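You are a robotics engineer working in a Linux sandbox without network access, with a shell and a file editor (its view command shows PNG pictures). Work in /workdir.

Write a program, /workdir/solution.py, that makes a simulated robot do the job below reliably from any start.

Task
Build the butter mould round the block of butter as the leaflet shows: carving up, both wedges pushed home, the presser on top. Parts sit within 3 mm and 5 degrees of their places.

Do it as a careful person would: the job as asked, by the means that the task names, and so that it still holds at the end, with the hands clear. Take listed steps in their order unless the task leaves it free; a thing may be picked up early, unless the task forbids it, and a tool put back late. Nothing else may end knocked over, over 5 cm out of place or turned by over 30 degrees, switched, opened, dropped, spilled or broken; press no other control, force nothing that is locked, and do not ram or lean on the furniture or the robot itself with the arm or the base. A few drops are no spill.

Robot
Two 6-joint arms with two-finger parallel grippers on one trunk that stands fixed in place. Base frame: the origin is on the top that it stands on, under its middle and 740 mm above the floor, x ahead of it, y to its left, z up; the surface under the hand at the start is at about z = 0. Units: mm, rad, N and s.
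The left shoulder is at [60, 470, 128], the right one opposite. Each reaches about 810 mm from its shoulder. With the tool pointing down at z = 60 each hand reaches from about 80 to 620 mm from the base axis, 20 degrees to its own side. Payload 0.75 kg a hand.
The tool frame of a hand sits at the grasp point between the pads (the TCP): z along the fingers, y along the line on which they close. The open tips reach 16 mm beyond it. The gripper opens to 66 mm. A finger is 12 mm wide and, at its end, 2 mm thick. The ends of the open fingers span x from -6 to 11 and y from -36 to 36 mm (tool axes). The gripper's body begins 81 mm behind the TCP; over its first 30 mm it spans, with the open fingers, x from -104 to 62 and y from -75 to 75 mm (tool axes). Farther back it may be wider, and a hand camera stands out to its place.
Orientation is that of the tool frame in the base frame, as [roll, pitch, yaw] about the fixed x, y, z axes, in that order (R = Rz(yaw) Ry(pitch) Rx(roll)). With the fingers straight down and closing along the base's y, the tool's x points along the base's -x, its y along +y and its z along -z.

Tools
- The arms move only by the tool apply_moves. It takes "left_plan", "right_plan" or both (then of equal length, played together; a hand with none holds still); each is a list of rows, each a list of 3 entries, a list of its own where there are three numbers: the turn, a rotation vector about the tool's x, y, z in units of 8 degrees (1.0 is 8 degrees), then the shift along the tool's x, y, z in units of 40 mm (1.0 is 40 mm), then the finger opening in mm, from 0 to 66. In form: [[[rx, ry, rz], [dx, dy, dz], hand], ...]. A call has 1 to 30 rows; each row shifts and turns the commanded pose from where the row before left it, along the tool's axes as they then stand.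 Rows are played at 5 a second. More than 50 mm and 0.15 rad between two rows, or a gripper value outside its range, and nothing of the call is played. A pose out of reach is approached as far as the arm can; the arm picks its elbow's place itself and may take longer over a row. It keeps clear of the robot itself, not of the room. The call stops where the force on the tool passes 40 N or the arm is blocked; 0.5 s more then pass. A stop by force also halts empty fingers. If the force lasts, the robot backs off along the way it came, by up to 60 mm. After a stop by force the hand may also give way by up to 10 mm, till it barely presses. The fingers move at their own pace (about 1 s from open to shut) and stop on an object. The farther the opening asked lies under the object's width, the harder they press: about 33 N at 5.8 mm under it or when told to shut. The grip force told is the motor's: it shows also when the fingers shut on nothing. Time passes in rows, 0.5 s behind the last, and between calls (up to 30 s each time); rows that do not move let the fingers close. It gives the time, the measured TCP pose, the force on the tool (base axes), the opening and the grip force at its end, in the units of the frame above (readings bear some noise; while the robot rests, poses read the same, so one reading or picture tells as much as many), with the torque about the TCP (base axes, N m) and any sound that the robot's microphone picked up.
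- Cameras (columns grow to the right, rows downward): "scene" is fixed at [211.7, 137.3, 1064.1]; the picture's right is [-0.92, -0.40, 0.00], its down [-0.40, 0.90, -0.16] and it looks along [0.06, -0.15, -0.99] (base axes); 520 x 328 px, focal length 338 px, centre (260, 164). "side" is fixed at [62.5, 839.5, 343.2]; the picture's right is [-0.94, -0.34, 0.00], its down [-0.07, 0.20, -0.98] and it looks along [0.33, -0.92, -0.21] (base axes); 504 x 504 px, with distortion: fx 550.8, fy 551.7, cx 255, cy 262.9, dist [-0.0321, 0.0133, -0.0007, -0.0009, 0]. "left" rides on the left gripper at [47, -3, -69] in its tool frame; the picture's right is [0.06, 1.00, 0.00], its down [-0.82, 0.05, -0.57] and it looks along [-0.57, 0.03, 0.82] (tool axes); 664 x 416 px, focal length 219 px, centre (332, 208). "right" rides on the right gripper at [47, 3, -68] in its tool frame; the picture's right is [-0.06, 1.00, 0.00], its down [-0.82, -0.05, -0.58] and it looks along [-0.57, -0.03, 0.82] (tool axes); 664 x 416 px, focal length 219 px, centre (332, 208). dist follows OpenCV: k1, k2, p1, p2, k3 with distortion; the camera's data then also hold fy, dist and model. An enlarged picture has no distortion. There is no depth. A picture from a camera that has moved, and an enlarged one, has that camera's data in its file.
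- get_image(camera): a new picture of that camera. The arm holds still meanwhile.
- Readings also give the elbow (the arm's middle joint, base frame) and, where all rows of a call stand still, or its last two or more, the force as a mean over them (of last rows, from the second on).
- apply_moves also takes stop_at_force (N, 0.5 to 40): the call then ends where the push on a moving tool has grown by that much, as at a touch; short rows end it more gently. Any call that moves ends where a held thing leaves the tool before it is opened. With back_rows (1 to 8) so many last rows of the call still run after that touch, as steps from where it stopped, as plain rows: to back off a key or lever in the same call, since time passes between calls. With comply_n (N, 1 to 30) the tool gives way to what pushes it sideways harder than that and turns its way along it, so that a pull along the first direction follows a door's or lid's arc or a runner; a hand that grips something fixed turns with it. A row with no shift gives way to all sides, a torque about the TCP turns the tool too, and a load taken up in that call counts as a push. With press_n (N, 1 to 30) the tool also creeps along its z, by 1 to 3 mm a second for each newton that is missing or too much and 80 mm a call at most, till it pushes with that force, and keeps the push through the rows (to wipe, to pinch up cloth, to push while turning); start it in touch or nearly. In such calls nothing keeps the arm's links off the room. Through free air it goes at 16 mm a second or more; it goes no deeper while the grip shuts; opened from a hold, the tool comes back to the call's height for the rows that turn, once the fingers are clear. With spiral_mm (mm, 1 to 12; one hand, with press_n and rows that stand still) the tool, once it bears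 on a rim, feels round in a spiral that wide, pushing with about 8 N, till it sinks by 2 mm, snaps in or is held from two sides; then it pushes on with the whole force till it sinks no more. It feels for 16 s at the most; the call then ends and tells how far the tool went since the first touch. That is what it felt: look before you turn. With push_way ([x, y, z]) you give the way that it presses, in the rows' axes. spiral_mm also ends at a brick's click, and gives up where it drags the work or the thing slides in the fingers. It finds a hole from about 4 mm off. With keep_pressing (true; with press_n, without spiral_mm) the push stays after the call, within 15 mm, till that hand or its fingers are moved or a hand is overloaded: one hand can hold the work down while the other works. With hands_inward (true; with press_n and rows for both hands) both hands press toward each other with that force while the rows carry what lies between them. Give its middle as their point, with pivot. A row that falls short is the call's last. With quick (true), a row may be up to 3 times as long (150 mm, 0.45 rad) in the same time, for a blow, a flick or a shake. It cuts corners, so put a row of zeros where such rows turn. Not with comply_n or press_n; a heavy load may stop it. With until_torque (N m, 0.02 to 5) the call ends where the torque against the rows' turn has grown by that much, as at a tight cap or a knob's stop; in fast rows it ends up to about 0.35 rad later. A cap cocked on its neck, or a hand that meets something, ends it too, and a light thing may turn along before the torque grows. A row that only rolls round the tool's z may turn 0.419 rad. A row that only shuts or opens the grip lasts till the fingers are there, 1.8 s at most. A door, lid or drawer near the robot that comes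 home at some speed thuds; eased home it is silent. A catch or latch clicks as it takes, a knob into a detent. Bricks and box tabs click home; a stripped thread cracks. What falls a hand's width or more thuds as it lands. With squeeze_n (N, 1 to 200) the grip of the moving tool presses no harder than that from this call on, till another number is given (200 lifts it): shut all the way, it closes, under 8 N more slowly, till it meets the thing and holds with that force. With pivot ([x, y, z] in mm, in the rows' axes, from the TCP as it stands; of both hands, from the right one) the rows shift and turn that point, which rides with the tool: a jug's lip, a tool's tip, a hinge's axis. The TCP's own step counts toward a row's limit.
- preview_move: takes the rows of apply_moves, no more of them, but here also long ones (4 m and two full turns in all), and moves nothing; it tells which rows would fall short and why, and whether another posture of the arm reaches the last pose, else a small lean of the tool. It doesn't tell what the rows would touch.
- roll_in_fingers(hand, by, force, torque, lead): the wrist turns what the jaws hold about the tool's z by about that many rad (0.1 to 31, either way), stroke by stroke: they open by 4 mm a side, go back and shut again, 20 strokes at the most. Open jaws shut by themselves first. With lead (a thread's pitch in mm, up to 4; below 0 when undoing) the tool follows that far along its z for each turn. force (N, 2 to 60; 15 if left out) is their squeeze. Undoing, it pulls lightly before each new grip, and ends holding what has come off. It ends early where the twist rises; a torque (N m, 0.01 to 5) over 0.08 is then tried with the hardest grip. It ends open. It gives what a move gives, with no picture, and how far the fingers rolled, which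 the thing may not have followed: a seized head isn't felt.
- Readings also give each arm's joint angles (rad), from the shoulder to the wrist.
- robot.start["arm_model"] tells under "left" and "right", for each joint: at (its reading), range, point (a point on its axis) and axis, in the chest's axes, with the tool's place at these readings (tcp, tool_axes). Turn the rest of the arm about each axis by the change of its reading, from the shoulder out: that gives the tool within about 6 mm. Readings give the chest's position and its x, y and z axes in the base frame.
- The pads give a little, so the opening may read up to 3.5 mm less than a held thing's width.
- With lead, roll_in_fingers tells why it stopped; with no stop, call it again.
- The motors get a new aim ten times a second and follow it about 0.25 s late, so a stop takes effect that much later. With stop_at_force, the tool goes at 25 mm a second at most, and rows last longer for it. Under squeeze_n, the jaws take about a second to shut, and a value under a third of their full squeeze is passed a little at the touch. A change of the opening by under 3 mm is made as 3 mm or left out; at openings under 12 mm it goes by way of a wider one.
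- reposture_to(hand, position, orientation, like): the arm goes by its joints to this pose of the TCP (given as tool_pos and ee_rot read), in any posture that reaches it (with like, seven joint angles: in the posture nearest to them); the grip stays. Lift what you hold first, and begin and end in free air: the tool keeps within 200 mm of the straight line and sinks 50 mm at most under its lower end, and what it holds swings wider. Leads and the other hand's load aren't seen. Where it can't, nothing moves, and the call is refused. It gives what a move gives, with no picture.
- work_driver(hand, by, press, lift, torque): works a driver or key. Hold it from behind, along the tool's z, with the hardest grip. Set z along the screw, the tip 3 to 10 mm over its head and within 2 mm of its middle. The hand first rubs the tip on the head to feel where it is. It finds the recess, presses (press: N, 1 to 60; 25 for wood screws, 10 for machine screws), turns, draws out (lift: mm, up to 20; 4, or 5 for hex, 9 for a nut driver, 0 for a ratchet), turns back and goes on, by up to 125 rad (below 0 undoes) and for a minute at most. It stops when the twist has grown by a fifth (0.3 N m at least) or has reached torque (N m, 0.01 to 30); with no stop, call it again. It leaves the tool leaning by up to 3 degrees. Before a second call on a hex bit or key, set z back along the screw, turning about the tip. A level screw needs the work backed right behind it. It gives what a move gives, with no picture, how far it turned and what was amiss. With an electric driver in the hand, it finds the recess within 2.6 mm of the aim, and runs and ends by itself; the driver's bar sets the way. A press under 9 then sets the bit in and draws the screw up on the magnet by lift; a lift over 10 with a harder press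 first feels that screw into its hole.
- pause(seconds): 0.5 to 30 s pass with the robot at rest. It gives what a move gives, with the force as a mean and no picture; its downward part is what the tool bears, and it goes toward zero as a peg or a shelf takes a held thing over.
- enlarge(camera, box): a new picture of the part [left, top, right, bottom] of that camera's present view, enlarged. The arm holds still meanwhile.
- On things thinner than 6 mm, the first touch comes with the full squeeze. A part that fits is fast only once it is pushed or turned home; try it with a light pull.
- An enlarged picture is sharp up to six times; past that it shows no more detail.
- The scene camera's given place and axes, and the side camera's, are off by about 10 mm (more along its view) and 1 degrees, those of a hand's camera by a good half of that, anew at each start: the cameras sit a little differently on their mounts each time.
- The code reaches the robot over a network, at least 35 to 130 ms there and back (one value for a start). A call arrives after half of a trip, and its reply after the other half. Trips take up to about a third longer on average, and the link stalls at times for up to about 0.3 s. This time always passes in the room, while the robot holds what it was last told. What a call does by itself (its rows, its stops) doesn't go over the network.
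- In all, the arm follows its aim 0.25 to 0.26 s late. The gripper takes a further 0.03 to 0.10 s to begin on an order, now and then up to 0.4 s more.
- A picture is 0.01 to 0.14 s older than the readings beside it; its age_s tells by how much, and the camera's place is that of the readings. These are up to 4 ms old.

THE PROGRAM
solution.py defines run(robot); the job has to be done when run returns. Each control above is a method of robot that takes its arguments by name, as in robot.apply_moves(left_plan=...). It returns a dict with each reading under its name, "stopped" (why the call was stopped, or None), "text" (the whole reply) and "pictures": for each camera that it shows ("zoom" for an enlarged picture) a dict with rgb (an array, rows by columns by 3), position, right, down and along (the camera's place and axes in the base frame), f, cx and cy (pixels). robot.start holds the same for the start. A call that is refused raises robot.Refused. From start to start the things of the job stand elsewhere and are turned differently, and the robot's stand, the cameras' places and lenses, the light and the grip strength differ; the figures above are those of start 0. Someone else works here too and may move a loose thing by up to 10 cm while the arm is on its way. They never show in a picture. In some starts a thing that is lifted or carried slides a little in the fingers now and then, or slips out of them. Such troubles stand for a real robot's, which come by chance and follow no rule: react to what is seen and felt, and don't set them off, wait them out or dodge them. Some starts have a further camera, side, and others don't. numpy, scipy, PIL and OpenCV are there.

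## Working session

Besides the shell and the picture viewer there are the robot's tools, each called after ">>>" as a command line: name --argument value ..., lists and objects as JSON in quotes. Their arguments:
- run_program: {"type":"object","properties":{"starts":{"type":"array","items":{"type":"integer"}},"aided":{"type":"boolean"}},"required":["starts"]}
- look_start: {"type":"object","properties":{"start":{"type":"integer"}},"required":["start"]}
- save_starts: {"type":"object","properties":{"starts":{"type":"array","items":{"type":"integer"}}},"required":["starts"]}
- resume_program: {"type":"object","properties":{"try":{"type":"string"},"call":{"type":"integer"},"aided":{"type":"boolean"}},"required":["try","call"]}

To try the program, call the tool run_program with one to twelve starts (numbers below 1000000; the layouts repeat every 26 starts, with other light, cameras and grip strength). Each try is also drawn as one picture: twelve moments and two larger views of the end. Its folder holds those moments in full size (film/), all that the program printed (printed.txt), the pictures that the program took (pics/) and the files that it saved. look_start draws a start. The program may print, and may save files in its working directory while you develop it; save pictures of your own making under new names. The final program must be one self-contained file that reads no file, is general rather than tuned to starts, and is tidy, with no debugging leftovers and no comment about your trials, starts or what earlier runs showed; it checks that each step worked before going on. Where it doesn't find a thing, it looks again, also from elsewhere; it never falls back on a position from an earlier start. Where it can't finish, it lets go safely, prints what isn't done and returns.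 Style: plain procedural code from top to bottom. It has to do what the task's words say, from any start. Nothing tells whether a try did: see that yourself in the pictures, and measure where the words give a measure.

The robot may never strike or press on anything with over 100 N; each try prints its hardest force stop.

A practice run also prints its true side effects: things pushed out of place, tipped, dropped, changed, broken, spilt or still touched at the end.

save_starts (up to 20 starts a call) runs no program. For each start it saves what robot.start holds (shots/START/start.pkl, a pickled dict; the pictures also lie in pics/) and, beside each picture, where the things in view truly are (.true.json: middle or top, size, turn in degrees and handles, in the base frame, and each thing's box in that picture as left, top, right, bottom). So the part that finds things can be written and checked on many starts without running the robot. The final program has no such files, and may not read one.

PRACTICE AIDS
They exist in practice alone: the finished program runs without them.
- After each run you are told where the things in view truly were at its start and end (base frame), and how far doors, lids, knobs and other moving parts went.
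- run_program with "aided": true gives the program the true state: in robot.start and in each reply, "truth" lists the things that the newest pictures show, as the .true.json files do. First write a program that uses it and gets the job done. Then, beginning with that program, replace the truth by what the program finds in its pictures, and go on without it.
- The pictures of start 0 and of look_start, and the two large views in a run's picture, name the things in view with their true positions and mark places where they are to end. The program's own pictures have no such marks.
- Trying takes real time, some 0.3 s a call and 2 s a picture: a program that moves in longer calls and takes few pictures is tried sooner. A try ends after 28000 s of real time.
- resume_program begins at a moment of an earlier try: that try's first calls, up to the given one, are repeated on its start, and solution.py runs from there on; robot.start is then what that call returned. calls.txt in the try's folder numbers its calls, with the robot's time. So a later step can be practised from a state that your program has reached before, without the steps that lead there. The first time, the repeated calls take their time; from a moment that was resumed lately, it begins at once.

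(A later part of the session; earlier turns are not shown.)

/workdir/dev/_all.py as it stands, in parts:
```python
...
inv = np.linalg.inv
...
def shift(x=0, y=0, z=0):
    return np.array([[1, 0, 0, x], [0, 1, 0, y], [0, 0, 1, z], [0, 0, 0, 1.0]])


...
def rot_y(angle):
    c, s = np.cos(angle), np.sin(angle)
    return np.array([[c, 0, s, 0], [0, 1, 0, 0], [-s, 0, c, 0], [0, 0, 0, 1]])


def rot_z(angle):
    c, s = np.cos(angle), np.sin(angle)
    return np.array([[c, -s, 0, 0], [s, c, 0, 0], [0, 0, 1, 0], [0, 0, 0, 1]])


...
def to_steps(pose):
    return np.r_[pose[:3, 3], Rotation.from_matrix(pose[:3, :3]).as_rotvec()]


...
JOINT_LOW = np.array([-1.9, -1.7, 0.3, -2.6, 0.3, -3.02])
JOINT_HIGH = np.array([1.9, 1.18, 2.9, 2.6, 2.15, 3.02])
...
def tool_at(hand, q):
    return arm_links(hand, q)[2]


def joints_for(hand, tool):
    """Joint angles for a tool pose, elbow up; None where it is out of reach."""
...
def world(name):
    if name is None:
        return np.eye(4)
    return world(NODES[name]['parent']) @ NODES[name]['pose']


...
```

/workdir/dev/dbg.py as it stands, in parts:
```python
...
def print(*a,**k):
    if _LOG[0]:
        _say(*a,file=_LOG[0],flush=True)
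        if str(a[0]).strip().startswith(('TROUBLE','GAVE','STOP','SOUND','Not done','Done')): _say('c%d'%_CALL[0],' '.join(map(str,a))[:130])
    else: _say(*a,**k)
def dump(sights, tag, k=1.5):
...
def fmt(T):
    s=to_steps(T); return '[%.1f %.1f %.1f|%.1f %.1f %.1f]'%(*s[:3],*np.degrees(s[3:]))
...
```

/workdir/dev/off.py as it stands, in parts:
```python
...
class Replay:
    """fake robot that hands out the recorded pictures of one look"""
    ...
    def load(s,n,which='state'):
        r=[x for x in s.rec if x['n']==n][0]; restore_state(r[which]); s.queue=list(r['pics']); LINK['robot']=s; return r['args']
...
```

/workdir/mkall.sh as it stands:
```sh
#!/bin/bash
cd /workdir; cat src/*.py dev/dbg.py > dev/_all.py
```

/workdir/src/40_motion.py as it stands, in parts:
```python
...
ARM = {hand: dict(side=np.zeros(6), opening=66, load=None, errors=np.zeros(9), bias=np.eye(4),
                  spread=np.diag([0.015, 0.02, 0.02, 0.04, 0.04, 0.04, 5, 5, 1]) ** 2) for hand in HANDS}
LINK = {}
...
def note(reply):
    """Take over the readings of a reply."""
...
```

```bash
cd /workdir && cat src/80_work.py dev/dbg.py dev/off.py build.sh res.sh dev/res.py dev/raw.py; ls dev
```

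```text
# ---------------------------------------------------------------- the work

def travel_to(hand, tool):
    q = reach(hand, tool)
    if q is None:
        raise Trouble(f'the {hand} hand cannot reach that far')
    travel(hand, q)


def settle(hand):
    drive(hand, [ARM[hand]['aim']] * 2)


def holds(hand):
    return -4.5 < ARM[hand]['gap'] - ARM[hand]['width'] < 2


def let_go(hand):
    """Open the jaws a little and draw the hand back."""
    ARM[hand]['load'] = None
    set_fingers(hand, min(66, ARM[hand]['width'] + 8), squeeze_n=200)
    settle(hand)
    push_to(hand, backed(world(hand), 30), 6)


def take_hold(hand, part, grasp):
    """Bring the hand to a part, looking as it comes, and shut the jaws on it."""
    arm = ARM[hand]
    set_fingers(hand, opening_for(grasp, room_for(part)))
    travel_to(hand, backed(world(part) @ grasp['pose'], 55))
    for doubt, distance in ((25, 22), (4, 7), (4, 0)):
        if not look([hand], part, doubt):
            raise Trouble(f'the {kind(part)} is not where it was')
        go_to(hand, backed(world(part) @ grasp['pose'], distance))
    arm['width'] = grasp['width']
    set_fingers(hand, 0, squeeze_n=PARTS[kind(part)]['squeeze'])
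    settle(hand)
    if not holds(hand):
        let_go(hand)
        raise Trouble(f'the {hand} hand did not get hold of the {kind(part)}')
    miss = to_steps(inv(PAD) @ inv(world(hand)) @ world(part) @ grasp['pose'] @ PAD)
    put(hand + ' grip', hand, PAD)
    attach(part, hand + ' grip', world(hand + ' grip') @ from_steps(miss * (1, 0, 1, 0.5, 1, 0))
           @ inv(grasp['pose'] @ PAD))
    arm['load'] = part


def pick_up(hand, part, grasp):
    lift = lift_for(part)
    park(OTHER[hand])
    take_hold(hand, part, grasp)
    push_to(hand, shift(z=lift) @ aimed(hand), 5)


def hand_over(taker, part, grasp, meeting):
    giver = OTHER[taker]
    park(taker)
    travel_to(giver, meeting @ inv(in_hand(giver)))
    take_hold(taker, part, grasp)
    let_go(giver)
    park(giver)


def misfit(part, place):
    """How far the corners of a part's foot are from a place on the bed: sideways and upward, at most."""
    foot = foot_of(part)
    error = carry(inv(world('bed')) @ world(part), foot) - carry(place, foot)
    return norm(error[:, :2], axis=1).max(), abs(error[:, 2]).max()


def over_seat(seat, height):
    """The place so high over a seat. Above the boards it follows the way that they lean."""
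    boards = [name for name in SEATED if kind(name) == 'side board']
    sway = np.zeros(3)
    if len(boards) == 2 and seat[2, 3] + height > 90:
        sway = np.mean([((NODES[name]['pose'] - NODES[name]['home']) @ (0, 0, 85, 1))[:3] for name in boards], 0)
    return shift(*sway[:2]) @ seat @ shift(z=height)


def tool_for(hand, place):
    return world('bed') @ place @ inv(in_hand(hand))


def watch(hands, part, doubt=0):
    if not look(hands, part, doubt, 'bed'):
        raise Trouble(f'the {kind(part)} and the mould do not look as expected')


def line_up(hand, hands, part, seat, height):
    slack = PARTS[kind(part)]['slack']
    for _ in range(5):
        go_to(hand, tool_for(hand, over_seat(seat, height)), 6, 0.8 * slack)
        watch(hands, part)
        sideways, upward = misfit(part, over_seat(seat, height))
        if sideways < slack and upward < 2.5:
            return


def lower(hand, goal):
    """Let the load down to a goal in short stages, keeping it in line. Returns False where something holds it up."""
    for stage in between(aimed(hand), goal, 8, 1):
        for _ in range(3):
            stopped = push_to(hand, stage, 3)
            points, miss = miss_of(hand, stage)
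            if stopped or miss[:, 2].mean() > 5:
                return False
            if norm(miss[:, :2], axis=1).max() < 1.6 or not allow_for(hand, points, miss * (1, 1, 0)):
                break
    return True


def wiggle(hand, part):
    """Feel round with a light push, so that a part that rests on a rim finds its way in."""
    centre = world(part)
    tool = inv(centre) @ shift(z=-4) @ world(hand)
    path = []
    for angle in np.linspace(0, 4 * np.pi, 20):
        radius = 3.5 * np.sin(angle / 4) ** 0.5
        path.append(reach(hand, centre @ shift(radius * np.cos(angle), radius * np.sin(angle))
                          @ rot_z(0.006 * radius * np.sin(1.5 * angle)) @ tool))
    drive(hand, [q for q in path if q is not None])


def sits(part, seat):
    sideways, upward = misfit(part, seat)
    return sideways < 3 and upward < 2.3


def set_in(hand, part, seat):
    """Carry the part to the mould and lower it into its seat while the other hand watches."""
    helper, how = OTHER[hand], PARTS[kind(part)]
    travel_to(hand, tool_for(hand, over_seat(seat, how['hover'])))
    lookout = plan_lookout(hand, part, seat, in_hand(hand))
    hands = [hand]
    if lookout is not None:
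        set_fingers(helper, 66)
        travel(helper, lookout)
        hands.append(helper)
    watch(hands, part, 25)
    for attempt in range(5):
        for upper, under in zip(how['entry'], [*how['entry'][1:], -how['press']]):
            if attempt and under > misfit(part, seat)[1] + 2:
                continue
            line_up(hand, hands, part, seat, upper)
            if not lower(hand, tool_for(hand, over_seat(seat, under))):
                wiggle(hand, part)
                if not lower(hand, tool_for(hand, over_seat(seat, under))):
                    break
        watch(hands, part)
        if sits(part, seat):
            break
        push_to(hand, shift(z=3) @ world(hand), 3)
    else:
        raise Trouble(f'the {kind(part)} does not go into its place')
    if kind(part) == 'wedge':
        push_home(hand, hands, part)
    attach(part, 'bed')
    NODES[part]['home'] = seat
    let_go(hand)
    watch(hands, part)
    if not sits(part, seat):
        raise Trouble(f'the {kind(part)} does not sit right')
    SEATED[part] = seat


def push_home(hand, hands, wedge):
    """Push a wedge down firmly: the arm gives like a spring, with about a newton for each millimetre."""
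    resting = aimed(hand)
    push_to(hand, shift(z=-16) @ resting, 2.5)
    settle(hand)
    push_to(hand, world(hand), 3)
    watch(hands, wedge)


def bring(sort):
    """Bring one more part of this kind to its seat."""
    parts = [name for name in NODES if kind(name) == sort and name not in SEATED]
    parts = [name for name in parts if base_of(name) in HANDS + ('bed',)] or parts
    seats = [seat for seat in PARTS[sort]['seats']
             if all(norm(seat[:3, 3] - taken[:3, 3]) > 1 for taken in SEATED.values())]
    plan = plan_carry(parts, seats)
    hand, part = plan['hand'], plan['part']
    if base_of(part) not in HANDS:
        pick_up(OTHER[hand] if 'giving' in plan else hand, part, plan.get('giving', plan['grasp']))
    if 'giving' in plan:
        hand_over(hand, part, plan['grasp'], plan['meeting'])
    set_in(hand, part, plan['seat'])


def recover(sort):
    """After trouble: draw the hands back and look at the table again."""
    for hand in HANDS:
        arm = ARM[hand]
        settle(hand)
        if arm['load'] and not holds(hand):
            attach(arm['load'], None, NOWHERE)
            arm['load'] = None
    for hand in HANDS:
        part = ARM[hand]['load']
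        if part:
            place = inv(world('bed')) @ world(part)
            top = PARTS[kind(part)]['hover'] + PARTS[kind(part)]['seats'][0][2, 3]
            if norm(place[:2, 3]) < 130 and place[2, 3] < top:
                push_to(hand, shift(z=top - place[2, 3]) @ aimed(hand), 5)
    survey(['bed'] + [name for name in NODES if kind(name) == sort])


def build():
    for sort, how in PARTS.items():
        troubles = 0
        while sum(kind(name) == sort for name in SEATED) < len(how['seats']):
            try:
                bring(sort)
            except Trouble as trouble:
                print('TROUBLE', trouble)
                troubles += 1
                if troubles > 3:
                    raise
                recover(sort)
    for hand in HANDS:
        park(hand)


def run(robot):
    wake(robot)
    for name, contents in STOCK.items():
        put(name, None, NOWHERE)
        for part, pose in contents.items():
            put(part, name, pose)
    survey([name for name in STOCK if name != 'leaflet'], True)
    build()


# ---- development only
import pickle as _pickle, time as _time
np.set_printoptions(precision=1, suppress=True, linewidth=200)
_N=[0]; VERB=[1]; _CALL=[0]; _REC=[]; _PICS=[]; _LAST=[None]; _LASTP=[None]; DK=[1]
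import builtins as _b
_say=_b.print; _LOG=[None]
def print(*a,**k):
    if _LOG[0]:
        _say(*a,file=_LOG[0],flush=True)
        if str(a[0]).strip().startswith(('TROUBLE','GAVE','STOP','SOUND','Not done','Done')): _say('c%d'%_CALL[0],' '.join(map(str,a))[:130])
    else: _say(*a,**k)
def dump(sights, tag, k=1.5):
    ims=[]
    for view,names in sights:
        m=view.get('marks') or edge_marks(view,names)
        im=cv2.resize(np.clip(view['rgb'][...,::-1]*1.2,0,255).astype(np.uint8),None,fx=k,fy=k,interpolation=cv2.INTER_CUBIC)
        if len(m['node']):
            for i,p in enumerate(project(view,marks_in_world(m))[0]):
                good='good' not in m or m['good'][i]
                cv2.circle(im,(int((p[0]*k-0.5)*16),int((p[1]*k-0.5)*16)),18,(0,255,0) if good else (0,0,255),-1,cv2.LINE_AA,4)
        ims.append(im)
    H=max(i.shape[0] for i in ims)
    cv2.imwrite(f'd{_N[0]:03d}{tag}.jpg',np.hstack([np.pad(i,((0,H-i.shape[0]),(0,0),(0,0))) for i in ims]))
def fmt(T):
    s=to_steps(T); return '[%.1f %.1f %.1f|%.1f %.1f %.1f]'%(*s[:3],*np.degrees(s[3:]))
TRUE={'butter mould bed':'bed','carved wheat plate':'plate','block of cold butter':'butter','grooved side board':'side board','end board':'end board','wedge':'wedge','tie bar':'tie bar','presser':'presser','wedge block':'wedge rack','short drying block':'short rack','long drying block':'long rack'}
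def from_truth(truth):
    cnt={}
    for t in truth:
        k=TRUE.get(t['name'])
        if not k: continue
        cnt[k]=cnt.get(k,0)+1
        name=k+' %d'%cnt[k] if k in('side board','end board','wedge','tie bar') else k
        put(name,None,shift(t['centre'][0],t['centre'][1],t['foot_top_z'][0])@rot_z(np.radians(t['yaw']+90*(k in('end board','tie bar')))))
def rack_truth():
    for n in list(NODES):
        r={'side board':'long rack','end board':'short rack','wedge':'wedge rack'}.get(kind(n))
        if r and r in NODES: attach(n,r); NODES[n]['home']=NODES[n]['pose']
def snapshot():
    return dict(WHOLE={h:dict(v,rgb=v['rgb'].shape,marks=None) for h,v in WHOLE.items()},nodes={n:{k:v for k,v in d.items() if k!='solids'} for n,d in NODES.items()},ARM={h:dict(ARM[h]) for h in HANDS},SEATED=dict(SEATED),call=_CALL[0])
def restore_state(s):
    WHOLE.update({h:dict(v,rgb=np.zeros(v['rgb'],np.float32)) for h,v in s.get('WHOLE',{}).items()})
    NODES.clear(); SEATED.clear(); SEATED.update(s['SEATED'])
    for h in HANDS: ARM[h].update(errors=np.zeros(9),spread=np.diag([0.015, 0.02, 0.02, 0.04, 0.04, 0.04, 5, 5, 1]) ** 2); ARM[h].update(s['ARM'][h])
    for n,d in s['nodes'].items():
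        put(n,None,None,GRIPPER if n in HANDS else FINGER if n.endswith('finger 1') else mirrored(FINGER,1,-1)[len(FINGER):] if n.endswith('finger 2') else None); NODES[n].update(d)
class _Robot:
    def __init__(s,r): s.r=r; s.start=r.start; s.Refused=r.Refused
    def __getattr__(s,n):
        def call(**k):
            rep=getattr(s.r,n)(**k); _CALL[0]+=1
            if n in('enlarge','get_image'):
                p=rep['pictures']['zoom' if n=='enlarge' else k['camera']]; _PICS.append({a:b for a,b in p.items() if a!='rgb'})
            for key in rep:
                if 'sound' in key or 'hear' in key: print('  SOUND',_CALL[0],rep[key])
            if rep.get('stopped'): print('  STOP',_CALL[0],rep['stopped'],'|',rep['text'][:200].replace('\n',' '))
            return rep
        return call
_fit=fit; _FITS=[]
def fit(sights,free,*a,**k):
    r=_fit(sights,free,*a,**k); _FITS.append((r,[v['share'] for v,_ in sights])); _LAST[0]=sights; _LASTP[0]={n:d['pose'] for n,d in NODES.items()}; return r
_look=look
def true_pose_of(snap,h): return snap['nodes'][h]['pose']
def look(hands,name,doubt,also=None):
    snap=snapshot(); n=len(_PICS); _FITS.clear(); r=_look(hands,name,doubt,also)
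    if VERB[0]:
        _REC.append(dict(n=_N[0],state=snap,args=(hands,name,doubt,also),pics=_PICS[n:],after=snapshot()))
        print('  look%03d c%d'%(_N[0],_CALL[0]),'' if r else 'FAILED',' / '.join('%.2f v'%f[name]+','.join('%.2f'%x for x in v) for f,v in _FITS),*[h[0]+fmt(inv(true_pose_of(snap,h))@world(h)) for h in hands if doubt>5],*['g'+fmt(inv(PAD)@NODES[h+' grip']['pose']) for h in HANDS if ARM[h]['load'] and doubt>5],'go',*_log); _log.clear()
        now={n:d['pose'] for n,d in NODES.items()}; set_poses(_LASTP[0]); dump(_LAST[0],'',DK[0]); set_poses(now); _N[0]+=1
    return r
_misfit=misfit
def misfit(part,seat):
    r=_misfit(part,seat); print('      misfit %.1f %.1f'%r,fmt(inv(seat)@inv(world('bed'))@world(part))); return r
_push_to=push_to; _log=[]
def push_to(hand,goal,*a,**k):
    r=_push_to(hand,goal,*a,**k); m=miss_of(hand,goal)[1]; _log.append('%.1f%+.0f'%(norm(m[:,:2],axis=1).max(),m[:,2].mean())); return r
_wiggle=wiggle
def wiggle(hand,part):
    print('    WIGGLE',ARM[hand]['force']); _wiggle(hand,part)
_find_route=find_route
def find_route(hand,goal):
    t=_time.time(); r=_find_route(hand,goal)
    if r is None or _time.time()-t>3:
        print('  ROUTE',hand,r and len(r),'%.1fs'%(_time.time()-t)); _pickle.dump((snapshot(),hand,goal),open('route%03d.pkl'%_CALL[0],'wb'))
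    return r
_plan_carry=plan_carry
def gfmt(g):
    T=g['pose']@PAD; return 'at%s z%s x%s'%(T[:3,3].round(),T[:3,2].round(2),T[:3,0].round(1))
def plan_carry(parts,seats):
    if VERB[0]: _pickle.dump(snapshot(),open('state%03d.pkl'%_CALL[0],'wb'))
    t=_time.time(); p=_plan_carry(parts,seats)
    print('PLAN c%d'%_CALL[0],p['part'],p['hand'],'%.1f'%p['cost'],gfmt(p['grasp']),*(('FROM',gfmt(p['giving']),fmt(p['meeting'])) if 'giving' in p else ()),'%.0fs'%(_time.time()-t)); return p
_search=search
def search(view,wanted):
    r=_search(view,wanted)
    if wanted and VERB[0]: print('SEARCH',view['camera'],len(wanted),'missing',r,*[(n,fmt(world(n))) for n in wanted if len(wanted)<5 and n not in r])
    return r
_run=run
def run(robot):
    t=_time.time(); _LOG[0]=open('log.txt','w')
    try: _run(_Robot(robot))
    except Trouble as e: print('GAVE UP',e)
    finally:
        _pickle.dump(_REC,open('looks.pkl','wb')); _say('real %.0f s, cpu %.0f s'%(_time.time()-t,_time.process_time()),'seated',len(SEATED),'looks',_N[0])
# offline helpers: exec the current modules
import glob,pickle,sys,time
exec(open('/workdir/dev/_all.py').read())
def load_survey(s):
    d=pickle.load(open(glob.glob(f'/workdir/runs/015_start{s}/survey.pkl')[0],'rb')); return d
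def mosaic(cam,whole,tiles,n):
    v=view_of(cam,whole)
    if not tiles: return v
    v=dict(v,f=v['f']*n,centre=v['centre']*n,rgb=cv2.resize(v['rgb'],None,fx=n,fy=n))
    for t in tiles:
        t=view_of(cam,t); s=v['f']/t['f']; o=v['centre']-0.5-s*(t['centre']-0.5)
        cv2.warpAffine(t['rgb'],np.array([[s,0,o[0]],[0,s,o[1]]]),v['rgb'].shape[1::-1],v['rgb'],borderMode=cv2.BORDER_TRANSPARENT)
    return v
def restore(shot):
    NODES.clear()
    for h in HANDS: ARM[h].update(shot['ARM'][h])
    for n,(p,T) in shot['poses'].items():
        put(n,p,T,GRIPPER if n in HANDS else FINGER if n.endswith('finger 1') else mirrored(FINGER,1,-1)[len(FINGER):] if n.endswith('finger 2') else None)
STARTS=[0,27,2,29,4,31,6,33,8,35,11,38]
def uniq(truth):
    out=[]
    for t in truth:
        if not any(u['name']==t['name'] and norm(np.array(u['centre'])-t['centre'])<8 for u in out): out.append(t)
    return out
import json
from PIL import Image
class Replay:
    """fake robot that hands out the recorded pictures of one look"""
    def __init__(s,run):
        s.run=f'/workdir/runs/{run}'; s.rec=pickle.load(open(s.run+'/looks.pkl','rb')); s.index={}
        for f in sorted(glob.glob(s.run+'/pics/*.json')):
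            if 'true' in f: continue
            d=json.load(open(f))
            if 'position' in d and 'age_s' in d: s.index[s.key(d)]=f[:-4]+'png'
        s.start={'pictures':{}}
        for c in('left','right','scene'):
            d=json.load(open(f'{s.run}/pics/000_{c}.json')); d={k:np.array(v) if isinstance(v,list) else v for k,v in d.items()}
            s.start['pictures'][c]=dict(d,rgb=np.array(Image.open(f'{s.run}/pics/000_{c}.png').convert('RGB')))
        WHOLE.update({h:view_of(h,s.start['pictures'][h]) for h in HANDS})
    def key(s,d): return tuple(np.round(np.r_[d['position'],d['f'],d['cx'],d['cy'],1000*d['age_s']],1))
    def pic(s,d): return dict(d,rgb=np.array(Image.open(s.index[s.key(d)]).convert('RGB')))
    def enlarge(s,camera,box): return {'pictures':{'zoom':s.pic(s.queue.pop(0))}}
    def get_image(s,camera): return {'pictures':{camera:s.pic(s.queue.pop(0))}}
    def load(s,n,which='state'):
        r=[x for x in s.rec if x['n']==n][0]; restore_state(r[which]); s.queue=list(r['pics']); LINK['robot']=s; return r['args']
    def look(s,n,which='state'):
        a=s.load(n,which); _N[0]=n; return look(*a)
#!/bin/bash
# usage: build.sh [extra files appended]
cd /workdir; cat src/*.py "$@" > solution.py; python3 -m py_compile solution.py && wc -l solution.py
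#!/bin/bash
# usage: res.sh RUN CALL [extras]  -> solution.py that goes on from that run's saved state
cd /workdir; echo "RESUME='/workdir/runs/$1/state$(printf %03d $2).pkl'" > dev/_res.py; shift; shift; ./build.sh dev/dbg.py dev/_res.py dev/res.py "$@"
def _run(robot):
    LINK['robot']=robot
    restore_state(_pickle.load(open(RESUME,'rb'))); note(robot.start); _N[0]=500
    _CALL[0]=int(RESUME[-7:-4]) if RESUME[-8]=='e' else int(RESUME[-8:-4])
    build()
# usage: raw.py RUN gain n[:k] ... -> m.png with the raw pictures of these looks
exec(open('/workdir/dev/off.py').read())
R=Replay(sys.argv[1]); g=float(sys.argv[2]); ims=[]
for a in sys.argv[3:]:
    n,_,k=a.partition(':'); r=[x for x in R.rec if x['n']==int(n)][0]
    for p in (r['pics'] if not k else [r['pics'][int(k)]]):
        ims.append(np.clip(R.pic(p)['rgb'][...,::-1]*g,0,255).astype(np.uint8))
if len(ims)%2 and len(ims)>1: ims.append(ims[0]*0)
cv2.imwrite('/workdir/m.png',np.vstack([np.hstack(ims[i:i+2]) for i in range(0,len(ims),2)]))
_all.py
_res.py
b1.py
bias.py
cal.pkl
dbg.py
exp1.py
exp2.py
exp3.py
exp4.py
exp5.py
geo.pkl
geo2.pkl
geo_all.py
geo_all2.py
geo_bed.py
geo_finger.py
id1.pkl
id1.py
id2.py
id3.py
id4.py
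j1.py
lay0.pkl
lay11.pkl
lay2.pkl
lay27.pkl
lay29.pkl
lay31.pkl
lay33.pkl
lay35.pkl
lay38.pkl
lay4.pkl
lay6.pkl
lay8.pkl
lib0.py
lib1.py
off.py
p1.py
p2.py
plot.py
raw.py
res.py
s1.py
s2.py
s3.py
s4.py
s5.py
s6.py
s7.py
shapes0.py
t1.py
t2.py
vis0.py
w1.py
w2.py
w3.py
x1.py
```

```bash
cd /workdir && cut -c1-220 runs/020_start53/log.txt | head -70; echo ------; grep -n -B3 -A3 TROUBLE runs/020_start135/log.txt | cut -c1-220 | head -80
```

```text
SEARCH scene camera 10 missing []
PLAN c28 plate left 1.8 at[30.  0.  8.] z[-0.2  0.  -1. ] x[-1.   0.   0.2] 4s
  look000 c32  0.96 v0.96 l[-0.5 -1.1 -2.1|0.0 0.3 -0.0] go
  look001 c34  0.97 v0.97 go 0.7-1
  look002 c36  0.97 v0.97 go 1.0-0
  look003 c46  0.96 v0.97,0.93 l[-0.2 3.5 -3.6|0.2 -0.3 -0.1] r[2.3 1.0 -2.1|-0.5 0.2 0.7] g[-0.1 0.0 -0.1|0.1 0.0 -0.7] go 0.7+0 5.1-2
  look004 c49  0.94 v0.96,0.95 go 0.7-0
      misfit 1.0 0.2 [0.1 -1.0 -0.1|-0.1 0.0 0.0]
  look005 c53  0.97 v0.95,0.94 go 0.8+1 1.1+3
      misfit 0.8 0.3 [-0.0 -0.8 -0.1|-0.1 -0.1 -0.0]
  look006 c58  0.95 v0.98,0.96 go 2.0+1
      misfit 0.9 0.2 [-0.0 -0.8 -0.1|0.0 -0.1 -0.0]
PLAN c58 butter left 1.0 at[ 0.  0. 34.] z[-0.5 -0.  -0.9] x[ 0.9  0.  -0.5] 1s
  look007 c63  0.89 v0.89 l[0.9 0.2 1.8|0.0 0.2 0.1] go
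  look008 c65  0.92 v0.92 go 0.3+0
TROUBLE the left hand met something
PLAN c79 butter left 1.2 at[ 0.  0. 34.] z[-0.5 -0.  -0.9] x[ 0.9  0.  -0.5] 1s
  look009 c82  0.89 v0.89 l[0.1 0.5 0.8|-0.1 0.0 0.0] go 6.6+10
  look010 c84  0.91 v0.91 go 0.6-0
TROUBLE the left hand met something
PLAN c98 butter left 1.2 at[ 0.  0. 34.] z[-0.5 -0.  -0.9] x[ 0.9  0.  -0.5] 1s
  look011 c101  0.88 v0.88 l[0.1 -0.0 0.1|0.0 0.0 -0.0] go 6.4+11
  look012 c103  0.92 v0.92 go 0.4+1
TROUBLE the left hand met something
PLAN c117 butter left 1.2 at[ 0.  0. 34.] z[-0.5 -0.  -0.9] x[ 0.9  0.  -0.5] 2s
  look013 c120  0.88 v0.88 l[-0.0 0.1 -0.0|-0.0 0.0 -0.0] go 7.0+11
  look014 c122  0.90 v0.90 go 0.2+0
TROUBLE the left hand met something
GAVE UP the left hand met something
------
14-  look007 c68  0.97 v0.97 l[-1.4 -0.8 0.5|0.1 0.0 -0.1] go
15-  look008 c71  0.97 v0.97 go 1.5-0 0.6-1
16-  look009 c76  0.90 v0.90 go 0.7+3 0.7+3 0.7+3 0.7+2
17:TROUBLE the left hand met something
18-PLAN c90 butter left 0.2 at[ 0.  0. 34.] z[ 0. -0. -1.] x[1. 0. 0.] 1s
19-  look010 c93  0.97 v0.97 l[-0.6 -0.3 0.1|0.0 -0.0 -0.0] go 1.2+9
20-  look011 c95  0.96 v0.96 go 0.6+0
21-  look012 c102  0.96 v0.96 go 0.1+4 0.4+4 0.5+4 0.5+3 0.6+3 0.4+3
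22:TROUBLE the left hand met something
23-PLAN c116 butter left 0.2 at[ 0.  0. 34.] z[ 0. -0. -1.] x[1. 0. 0.] 1s
24-  look013 c119  0.97 v0.97 l[-0.4 -0.3 0.1|0.0 -0.0 0.0] go 1.1+10
25-  look014 c121  0.97 v0.97 go 1.2+0
26-  look015 c128  0.92 v0.92 go 0.6+5 1.2+5 1.1+3 1.1+3 1.1+3 1.1+3
27:TROUBLE the left hand met something
28-PLAN c142 butter left 0.3 at[ 0.  0. 34.] z[ 0.2 -0.  -1. ] x[1.  0.  0.2] 1s
29-  look016 c145  0.96 v0.96 l[0.3 0.0 -0.2|0.0 0.0 0.0] go 2.1+10
30-  look017 c147  0.97 v0.97 go 1.3-1
--
98-  look060 c420  0.70 v0.92,0.91 go 4.9+19 1.8+4
99-  look061 c425  0.39 v0.92,0.88 / 0.41 v0.92,0.89 / 0.41 v0.92,0.89 go 0.9-1
100-      misfit 1.2 4.1 [0.1 1.4 3.5|1.2 2.2 -0.2]
101:TROUBLE the wedge does not sit right
102-PLAN c439 wedge 1 left 0.6 at[ 0.  0. 87.] z[-0.  0. -1.] x[-0. -1.  0.] 1s
103-  look062 c443  0.42 v0.83 / 0.28 v0.80 / 0.53 v0.84 l[-0.5 -0.0 -0.7|0.2 0.2 0.0] go
104-  look063 c447  0.53 v0.83 / 0.53 v0.83 / 0.53 v0.83 go 2.2+4 1.3-2 0.3-0
```

```bash
cd /workdir && cut -c1-330 runs/020_start80/log.txt | sed -n 1,80p; nproc; free -g
```

```text
SEARCH scene camera 10 missing []
PLAN c28 plate left 1.7 at[30.  0.  8.] z[-0.2  0.  -1. ] x[-1.   0.   0.2] 2s
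  look000 c32  0.96 v0.96 l[0.1 1.2 0.2|0.1 -0.1 -0.1] go
  look001 c36 FAILED 0.01 v0.01 / 0.06 v0.06 / 0.06 v0.06 go 2.1+3 1.7+0 0.6-3
TROUBLE the plate is not where it was
SEARCH scene camera 2 missing [] ('plate', '[182.9 -4.2 0.0|0.0 0.0 -92.9]') ('tie bar 2', '[189.2 -376.2 0.0|0.0 0.0 -87.3]')
PLAN c50 plate left 1.7 at[-30.   0.   8.] z[ 0.2 -0.  -1. ] x[1.  0.  0.2] 2s
  look002 c53  0.96 v0.96 l[-0.6 -1.0 -0.7|0.0 -0.1 -0.1] go
  look003 c56  0.97 v0.97 go 1.3+2 0.7-0
  look004 c58  0.97 v0.97 go 1.0-2
  look005 c68  0.85 v0.95,0.91 l[-1.1 -0.6 -0.8|0.0 -0.1 -0.1] r[0.6 -1.3 -1.0|-0.2 -0.1 0.5] g[0.5 0.0 -0.1|0.3 0.8 -0.2] go 0.5-1 3.0-4
  look006 c76  0.97 v0.96,0.96 go 1.4+2 2.0-1 1.4-4 0.8-1 0.9+1 2.2+1
      misfit 2.2 1.4 [-2.1 -0.4 0.8|0.2 0.4 0.0]
  look007 c84  0.96 v0.96,0.95 go 0.9+1 2.4+2 1.8-0 2.3-4 1.4-1 1.7+2
      misfit 2.2 2.8 [1.5 -1.4 1.9|0.3 -0.7 -0.1]
  look008 c88  0.96 v0.95,0.96 go 2.1+1 0.3+1
      misfit 0.7 2.9 [0.6 0.3 2.0|0.7 -0.5 0.1]
  look009 c96  0.97 v0.95,0.95 go 0.8+3 1.9-4 1.1+2 0.9+1 3.1-2 2.2-2
      misfit 1.7 3.2 [1.1 1.3 -2.3|1.0 -0.4 -0.0]
  look010 c104  0.94 v0.94,0.95 go 1.7-2 1.2-0 1.5+1 2.4+2 0.7+2 1.1-1
      misfit 1.9 2.8 [-1.0 1.5 -2.2|1.2 -0.0 -0.1]
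  look011 c110  0.97 v0.96,0.95 go 1.1+0 2.3+3 2.0+3 1.1+2
      misfit 0.5 0.3 [-0.1 0.1 -0.0|0.3 -0.1 0.3]
  look012 c115  0.97 v0.96,0.96 go 2.8-1
      misfit 0.5 0.3 [-0.1 0.0 -0.2|-0.0 -0.1 0.3]
PLAN c115 butter left 0.5 at[ 0.  0. 34.] z[ 0.2 -0.  -1. ] x[1.  0.  0.2] 1s
  look013 c119  0.49 v0.49 / 0.49 v0.49 / 0.54 v0.54 l[0.2 0.1 1.0|0.0 0.0 -0.0] go
  look014 c121  0.94 v0.94 go 1.4+1
  look015 c124  0.95 v0.95 go 2.5+1 0.6-1
  STOP 129 stopped in row 7 (left hand): the held thing left the tool; the commanded pose is now the measured one | t: 165.9 left_tool_pos: [258.3, 395.9, 160.7] left_ee_rot: [3.103, -0.135, -2.414] left_wrist_force: [-0.8, 0.3, -1.5] left_ft_torque: [-0.06, -0.03, -0.06] left_finger_gap: 37.4 left_grip_force: 0.1 
TROUBLE the left hand met something
SEARCH scene camera 1 missing [] ('butter', '[247.6 395.2 -0.0|-0.2 0.3 -128.7]')
PLAN c142 butter left 0.4 at[ 0.  0. 34.] z[ 0.2 -0.  -1. ] x[1.  0.  0.2] 1s
  look016 c145  0.86 v0.86 l[0.8 0.1 1.0|0.1 0.1 -0.1] go 0.7-1 2.4-3
  look017 c147  0.96 v0.96 go 0.9+2
  look018 c149  0.95 v0.95 go 0.3+1
  look019 c159  0.69 v0.93,0.83 l[-1.2 0.1 -0.8|0.3 -0.1 0.0] r[0.9 -0.1 -0.3|-0.0 -0.0 0.1] g[0.3 0.6 -0.0|-0.1 0.6 -0.1] go 0.8+1 4.3-1
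  look020 c166  0.89 v0.92,0.94 go 1.8+3 1.6-1 1.6-1 1.2+1 1.1-0
      misfit 1.1 0.5 [0.8 0.2 -0.3|0.1 0.2 0.3]
  look021 c170  0.75 v0.92,0.84 go 2.4+2 1.1+0
      misfit 1.5 0.2 [0.7 -0.7 -0.1|-0.3 0.1 -0.5]
  look022 c175  0.98 v0.94,0.95 go 1.5+2
      misfit 1.2 0.2 [0.6 0.5 -0.1|-0.0 0.1 -0.4]
PLAN c175 side board 1 left 1.5 at[-22.   0.  72.] z[ 0.3 -0.  -0.9] x[0.9 0.  0.3] 2s
  look023 c179  0.94 v0.97 l[-0.8 -0.4 0.5|0.1 -0.0 -0.1] go
  look024 c181  0.97 v0.96 go 1.4+0
  look025 c185  0.96 v0.97 go 2.0+0 2.1-2 0.6-1
  STOP 190 stopped in row 9 (left hand): the held thing left the tool; the commanded pose is now the measured one | t: 249.1 left_tool_pos: [379.6, 264.4, 124.1] left_ee_rot: [-3.129, -0.321, -1.7] left_wrist_force: [-0.3, -0.1, -2.1] left_ft_torque: [-0.06, -0.04, -0.01] left_finger_gap: 0.0 left_grip_force: 15.9 
  look026 c195 FAILED 0.19 v0.58,0.79 / 0.25 v0.48,0.80 / 0.22 v0.46,0.75 l[0.0 0.0 0.0|-0.0 0.0 0.0] r[0.0 0.0 0.0|0.0 -0.0 -0.0] g[0.0 0.0 0.0|0.0 0.0 0.0] go 1.2+2 0.8+0 1.9-1
TROUBLE the side board and the mould do not look as expected
SEARCH scene camera 1 missing ['side board 1']
SEARCH left camera 1 missing ['side board 1']
SEARCH right camera 1 missing ['side board 1']
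SEARCH left camera 1 missing ['side board 1']
SEARCH right camera 1 missing ['side board 1']
SEARCH left camera 1 missing ['side board 1']
SEARCH right camera 1 missing ['side board 1']
SEARCH left camera 1 missing ['side board 1']
SEARCH right camera 1 missing ['side board 1']
SEARCH left camera 1 missing ['side board 1']
SEARCH right camera 1 missing ['side board 1']
SEARCH left camera 1 missing ['side board 1']
SEARCH right camera 1 missing ['side board 1']
GAVE UP cannot find the side board
2
               total        used        free      shared  buff/cache   available
Mem:               3           0           3           0           0           3
Swap:              0           0           0
```

```bash
cd /workdir && sed -n 62,70p runs/020_start53/calls.txt | cut -c1-400; ls runs/020_start53 | head -40; sed -n 120,132p runs/020_start80/calls.txt | cut -c1-200; sed -n 183,192p runs/020_start80/calls.txt | cut -c1-200
```

```text
62 98.7 s apply_moves
63 98.7 s enlarge
64 100.3 s apply_moves
65 100.3 s enlarge
66 101.2 s apply_moves
67 102.4 s apply_moves
68 103.6 s apply_moves
69 108.6 s apply_moves
70 108.6 s get_image
calls.txt
d000.jpg
d001.jpg
d002.jpg
d003.jpg
d004.jpg
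d005.jpg
d006.jpg
d007.jpg
d008.jpg
d009.jpg
d010.jpg
d011.jpg
d012.jpg
d013.jpg
d014.jpg
film
film.png
log.txt
looks.pkl
pics
printed.txt
solution.py
state028.pkl
state058.pkl
state079.pkl
state098.pkl
state117.pkl
120 155.2 s apply_moves
121 155.3 s enlarge
122 156.7 s apply_moves
123 157.7 s apply_moves
124 157.7 s enlarge
125 158.9 s apply_moves
126 160.9 s apply_moves
127 162.1 s apply_moves
128 163.9 s apply_moves
129 165.9 s apply_moves
130 167.1 s apply_moves
131 168.5 s apply_moves
132 171.3 s apply_moves
183 240.8 s apply_moves
184 241.8 s apply_moves
185 241.9 s enlarge
186 243.1 s apply_moves
187 244.1 s apply_moves
188 245.3 s apply_moves
189 246.5 s apply_moves
190 249.1 s apply_moves
191 255.2 s apply_moves
192 257.4 s apply_moves
```

```bash
cd /workdir && ./mkall.sh && cat > dev/x2.py <<'E'
exec(open('/workdir/dev/off.py').read())
np.set_printoptions(precision=3)
for run,ns in (('020_start53',[7,8]),('020_start135',[8,9,12,17,18])):
    R=Replay(run)
    for n in ns:
        R.load(n,'after'); print(run,n,ARM['left']['q'],ARM['left']['aim'],fmt(world('left')),fmt(world('butter')))
E
python3 dev/x2.py; python3 dev/raw.py 020_start53 1.2 7 8
```

```text
020_start53 7 [ 0.415 -0.428  2.545 -0.471  1.332  2.321] [ 0.415 -0.428  2.545 -0.471  1.332  2.321] [214.0 496.0 94.9|-120.7 101.4 32.7] [210.6 528.6 3.0|0.7 0.4 -79.6]
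020_start53 8 [ 0.337 -0.38   2.62  -0.525  1.199  2.332] [ 0.338 -0.38   2.62  -0.527  1.198  2.335] [212.9 513.6 68.6|-120.4 100.6 33.0] [210.6 528.6 3.3|0.3 0.1 -79.4]
020_start135 8 [-0.22  -0.616  2.653  0.084  0.998  0.651] [-0.223 -0.619  2.652  0.085  0.999  0.646] [222.3 497.7 72.3|-71.4 159.8 -5.8] [227.7 493.7 4.1|6.5 -4.3 -131.8]
020_start135 9 [-0.202 -0.581  2.679  0.077  0.934  0.667] [-0.204 -0.575  2.685  0.076  0.919  0.666] [224.5 496.6 60.5|-71.1 159.7 -5.3] [227.6 493.7 4.2|5.6 -4.8 -131.9]
020_start135 12 [-0.202 -0.578  2.676  0.073  0.939  0.672] [-0.204 -0.573  2.684  0.076  0.921  0.668] [223.8 496.9 60.9|-71.4 159.8 -4.9] [227.0 493.5 4.2|5.5 -4.7 -132.0]
020_start135 17 [-0.342 -0.454  2.566  0.176  1.093  0.478] [-0.343 -0.451  2.559  0.177  1.099  0.474] [226.1 501.9 70.3|70.9 -160.1 10.9] [226.7 493.7 4.3|5.7 -4.6 -132.0]
020_start135 18 [-0.349 -0.429  2.601  0.192  1.026  0.45 ] [-0.344 -0.421  2.595  0.193  1.034  0.453] [225.3 500.9 57.4|70.7 -160.7 11.8] [226.8 493.7 3.9|4.9 -4.7 -132.0]
```

View /workdir/m.png

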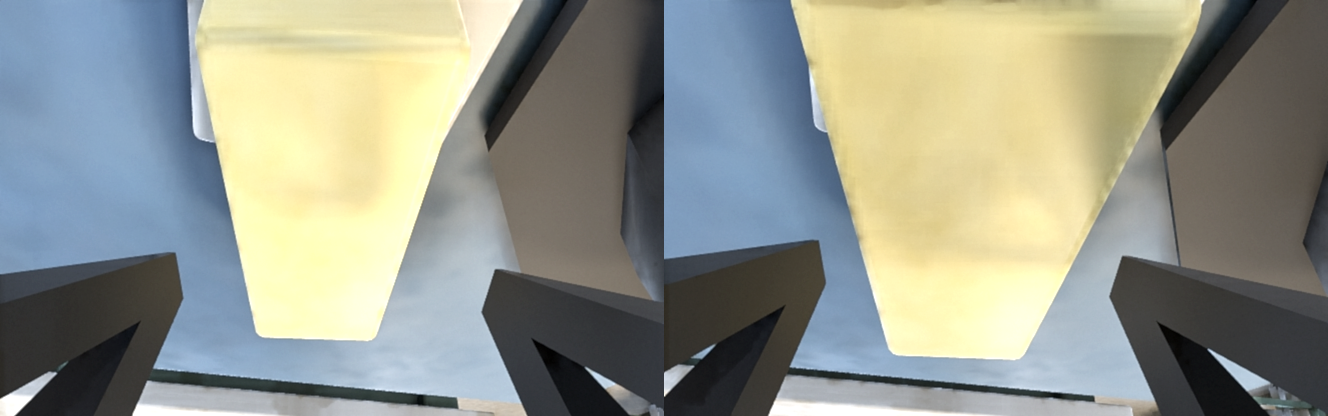

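View /workdir/runs/020_start53/film.png

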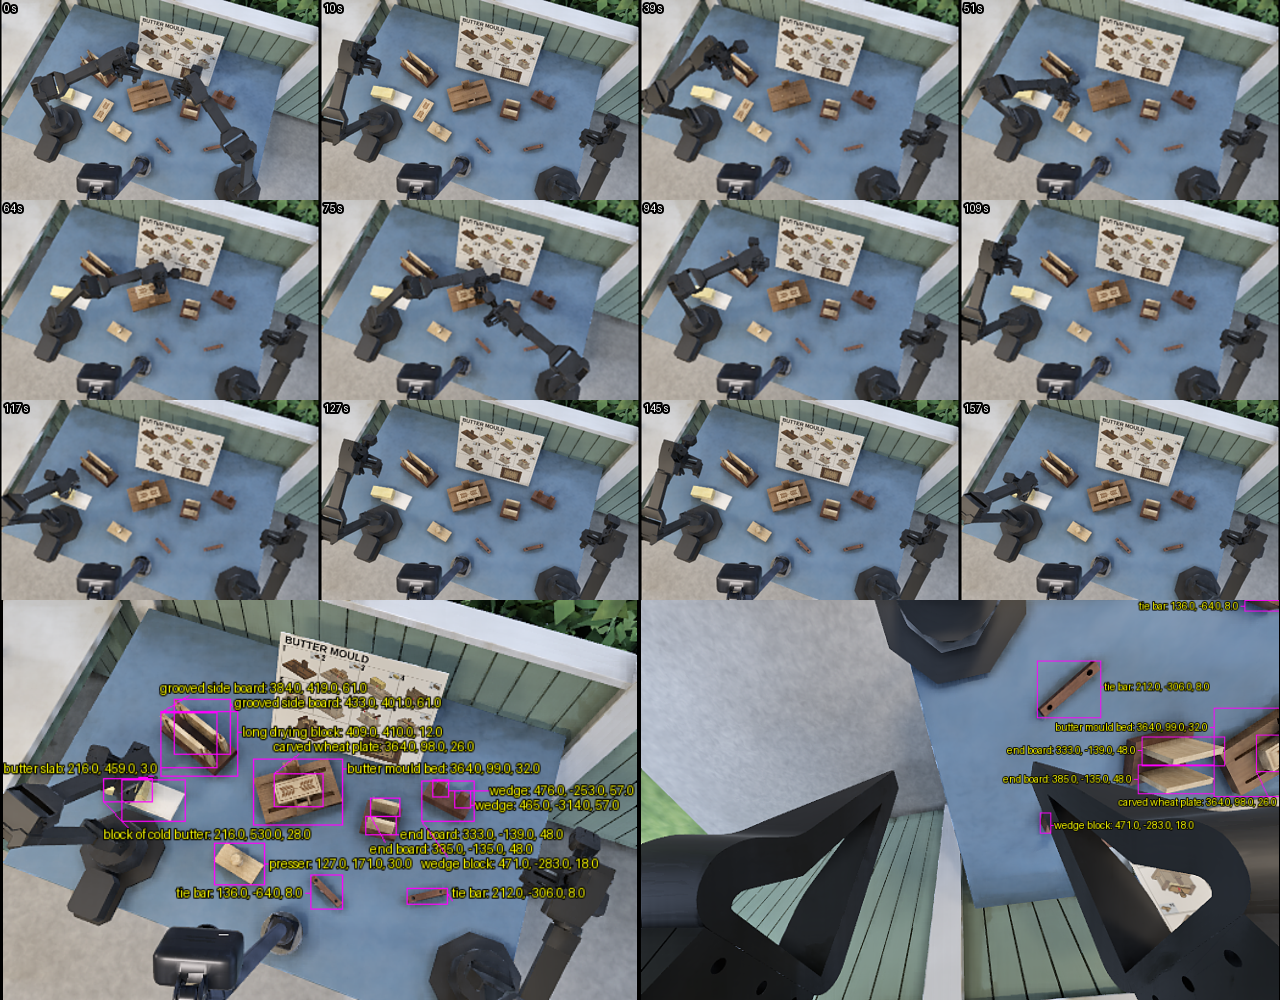

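```bash
cd /workdir && cat > solution.py <<'E'
import numpy as np
def run(robot):
    print(robot.start['text'][:1500])
    r=robot.preview_move(left_plan=[[[0,0,0],[0,0,0.1],66]]*8)
    print(r.keys()); print(r['text'])
    r=robot.apply_moves(left_plan=[[[0,0,0],[0,0,0.1],66]]*4)
    print([k for k in r]); print(r['text'][:1500])
E
python3 - <<'E'
import pickle,glob
d=pickle.load(open(glob.glob('/workdir/shots/*/start.pkl')[0],'rb'))
for j in d['arm_model']['left']['joints'] if 'joints' in d['arm_model']['left'] else [d['arm_model']['left']]: print(j)
E
```

```text
{'at': [0.98402, 0.78278, 0.0, 0.39043, 0.00157, 1.99334, 0.97738], 'range': [[-3.05433, 3.05433], [-1.81514, 1.22173], [0.0, 0.0], [0.03491, 3.10669], [-3.05433, 3.05433], [-1.8326, 2.19911], [-3.05433, 3.05433]], 'point': [[60.0, 470.0, -48.0], [60.0, 470.0, 0.0], [60.0, 470.0, 0.0], [200.5, 258.6, 170.7], [302.6, 105.1, 248.1], [353.6, 28.3, 286.8], [352.1, 30.4, 182.1]], 'axis': [[0.0, 0.0, -1.0], [0.8328, 0.5536, 0.0], [0.0, 0.0, 0.0], [0.8328, 0.5536, 0.0], [-0.5105, 0.7678, -0.3871], [0.8331, 0.5531, -0.0014], [0.015, -0.0201, 0.9997]], 'slides': [False, False, False, False, False, False, False], 'tcp': [350.7, 32.3, 87.2], 'tool_axes': [[-0.9999, 0.0064, 0.0144], [0.0067, 0.9998, 0.02], [-0.0142, 0.0201, -0.9997]]}
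```

>>> resume_program --try "020_start53" --call 65

```text
start 53: the program ran to its end; ended at 101 s after 2 calls; force stops 0; side effects: none; picture: runs/021_start53/film.png
truly, at the start (base frame, mm): butter mould bed middle [364.0, 99.0, 32.0], turned 127.0 degrees; carved wheat plate middle [205.0, 294.0, 8.0], turned -8.0 degrees; block of cold butter middle [216.0, 530.0, 28.0], turned -80.0 degrees; grooved side board middle [384.0, 419.0, 61.0], turned -110.0 degrees; grooved side board middle [433.0, 401.0, 61.0], turned -110.0 degrees; end board middle [333.0, -139.0, 48.0], turned 5.0 degrees; end board middle [385.0, -135.0, 48.0], turned 5.0 degrees; wedge middle [476.0, -253.0, 57.0], turned -100.0 degrees; tie bar middle [212.0, -306.0, 8.0], turned 33.0 degrees; wedge middle [465.0, -314.0, 57.0], turned -100.0 degrees; tie bar middle [136.0, -64.0, 8.0], turned 154.0 degrees; presser middle [127.0, 171.0, 30.0], turned -101.0 degrees; short drying block middle [359.0, -137.0, 12.0], turned -85.0 degrees; wedge block middle [471.0, -283.0, 18.0], turned -100.0 degrees; leaflet middle [610.0, 28.0, 133.0], turned -87.0 degrees; long drying block middle [409.0, 410.0, 12.0], turned -110.0 degrees
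truly, at the end (base frame, mm): butter mould bed middle [364.0, 99.0, 32.0], turned 127.0 degrees; carved wheat plate middle [364.0, 98.0, 26.0], turned -53.0 degrees; block of cold butter middle [216.0, 530.0, 28.0], turned -80.0 degrees; grooved side board middle [384.0, 419.0, 61.0], turned -110.0 degrees; grooved side board middle [433.0, 401.0, 61.0], turned -110.0 degrees; end board middle [333.0, -139.0, 48.0], turned 5.0 degrees; end board middle [385.0, -135.0, 48.0], turned 5.0 degrees; wedge middle [476.0, -253.0, 57.0], turned -100.0 degrees; tie bar middle [212.0, -306.0, 8.0], turned 33.0 degrees; wedge middle [465.0, -314.0, 57.0], turned -100.0 degrees; tie bar middle [136.0, -64.0, 8.0], turned 154.0 degrees; presser middle [127.0, 171.0, 30.0], turned -101.0 degrees; butter slab middle [216.0, 459.0, 3.0], turned -92.0 degrees; long drying block middle [409.0, 410.0, 12.0], turned -110.0 degrees; wedge block middle [471.0, -283.0, 18.0], turned -100.0 degrees
1.69 times; it has an f, cx and cy of its own
dict_keys(['stopped', 'text', 'left hand would fall short', 'pictures'])
left hand would fall short: row 2, 3, 4, 5, 6, 7, 8 (row 2: the arm would meet the robot's body; short by 4.0 mm and 0.0 rad; no clear posture reaches the last pose from here; it does with the tool turned by [-0.209, 0.122, 0.087] rad about the base axes)
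['stopped', 'text', 't', 'left_tool_pos', 'left_ee_rot', 'left_wrist_force', 'left_ft_torque', 'left_finger_gap', 'left_grip_force', 'left_joint angles', 'left_elbow', 'left hand out of reach, approached as far as the arm can', 'right_tool_pos', 'right_ee_rot', 'right_wrist_force', 'right_ft_torque', 'right_finger_gap', 'right_grip_force', 'right_joint angles', 'right_elbow', "left joints allow a turn about the tool's z of", 'chest position', 'chest axes', 'pictures']
t: 101.4
left_tool_pos: [220.7, 514.5, 68.4]
left_ee_rot: [-3.102, 0.538, -1.403]
left_wrist_force: [0.8, -0.3, 1.2]
left_ft_torque: [0.0, 0.03, -0.02]
left_finger_gap: 66.0
left_grip_force: 0.2
left_joint angles: [0.325, -0.37, 0.0, 2.625, -0.532, 1.18, 2.332]
left_elbow: [10.0, 486.9, 429.1]
left hand out of reach, approached as far as the arm can: row 2 (row 2: the arm would meet the robot's body; short by 4.0 mm and 0.0 rad)
right_tool_pos: [206.3, -484.9, 318.7]
right_ee_rot: [3.14, -0.063, 3.051]
right_wrist_force: [0.7, 0.5, 1.0]
right_ft_torque: [0.04, -0.04, 0.02]
right_finger_gap: 66.0
right_grip_force: 0.0
right_joint angles: [-0.103, -0.599, 0.0, 1.798, 0.0, 2.005, -0.012]
right_elbow: [-58.9, -457.9, 409.0]
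left joints allow a turn about the tool's z of: [0.0, 0.0]
chest position: [0.0, 0.1, 128.0]
chest axes: [[1.0, 0.0, 0.0], [0.0, 1.0, 0.0], [0.0, 0.0, 1.0]]
```

```bash
cd /workdir && cat > dev/exp6.py <<'E'
import re,pickle
def run(robot):
    LINK['robot']=robot; note(robot.start); rng=np.random.default_rng(1); out=[]
    now=tool_at('left',ARM['left']['q'])
    for i in range(260):
        b=rng.uniform(-1.3,0.6); z=rng.choice([25,40,40,60,90,130]); turn=rng.uniform(-2.6,2.6); lean=rng.uniform(-0.8,0.8)
        R=rot_z(b+turn)@rot_y(np.pi+lean)
        poses=[shift(60+r*np.cos(b),470+r*np.sin(b),z)@R for r in np.arange(290,100,-7)]
        qs=[joints_for('left',p) for p in poses]
        if qs[0] is None or np.any(qs[0]<JOINT_LOW) or np.any(qs[0]>JOINT_HIGH): continue
        seq=[now,tool_at('left',(ARM['left']['q']+qs[0])/2)]+poses
        rows=[]
        for a,c in zip(seq,seq[1:]):
            s=to_steps(inv(a)@c); rows.append([(s[3:]/np.radians(8)).tolist(),(s[:3]/40).tolist(),66])
        try: t=robot.preview_move(left_plan=rows)['text']
        except robot.Refused as e: print(e); continue
        out.append((seq[1:],t))
    pickle.dump(out,open('prev.pkl','wb'))
E
./build.sh dev/exp6.py
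```

```text
1642 solution.py
```

>>> resume_program --try "020_start53" --call 62

```text
start 53: the program ran to its end; ended at 114 s after 259 calls; force stops 0; side effects: none; picture: runs/022_start53/film.png
truly, at the start (base frame, mm): butter mould bed middle [364.0, 99.0, 32.0], turned 127.0 degrees; carved wheat plate middle [205.0, 294.0, 8.0], turned -8.0 degrees; block of cold butter middle [216.0, 530.0, 28.0], turned -80.0 degrees; grooved side board middle [384.0, 419.0, 61.0], turned -110.0 degrees; grooved side board middle [433.0, 401.0, 61.0], turned -110.0 degrees; end board middle [333.0, -139.0, 48.0], turned 5.0 degrees; end board middle [385.0, -135.0, 48.0], turned 5.0 degrees; wedge middle [476.0, -253.0, 57.0], turned -100.0 degrees; tie bar middle [212.0, -306.0, 8.0], turned 33.0 degrees; wedge middle [465.0, -314.0, 57.0], turned -100.0 degrees; tie bar middle [136.0, -64.0, 8.0], turned 154.0 degrees; presser middle [127.0, 171.0, 30.0], turned -101.0 degrees; short drying block middle [359.0, -137.0, 12.0], turned -85.0 degrees; wedge block middle [471.0, -283.0, 18.0], turned -100.0 degrees; leaflet middle [610.0, 28.0, 133.0], turned -87.0 degrees; long drying block middle [409.0, 410.0, 12.0], turned -110.0 degrees
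truly, at the end (base frame, mm): butter mould bed middle [364.0, 99.0, 32.0], turned 127.0 degrees; carved wheat plate middle [364.0, 98.0, 26.0], turned -53.0 degrees; block of cold butter middle [216.0, 530.0, 28.0], turned -80.0 degrees; grooved side board middle [384.0, 419.0, 61.0], turned -110.0 degrees; grooved side board middle [433.0, 401.0, 61.0], turned -110.0 degrees; end board middle [333.0, -139.0, 48.0], turned 5.0 degrees; end board middle [385.0, -135.0, 48.0], turned 5.0 degrees; wedge middle [476.0, -253.0, 57.0], turned -100.0 degrees; tie bar middle [212.0, -306.0, 8.0], turned 33.0 degrees; wedge middle [465.0, -314.0, 57.0], turned -100.0 degrees; tie bar middle [136.0, -64.0, 8.0], turned 154.0 degrees; presser middle [127.0, 171.0, 30.0], turned -101.0 degrees; butter slab middle [216.0, 459.0, 3.0], turned -92.0 degrees; long drying block middle [409.0, 410.0, 12.0], turned -110.0 degrees; wedge block middle [471.0, -283.0, 18.0], turned -100.0 degrees
```

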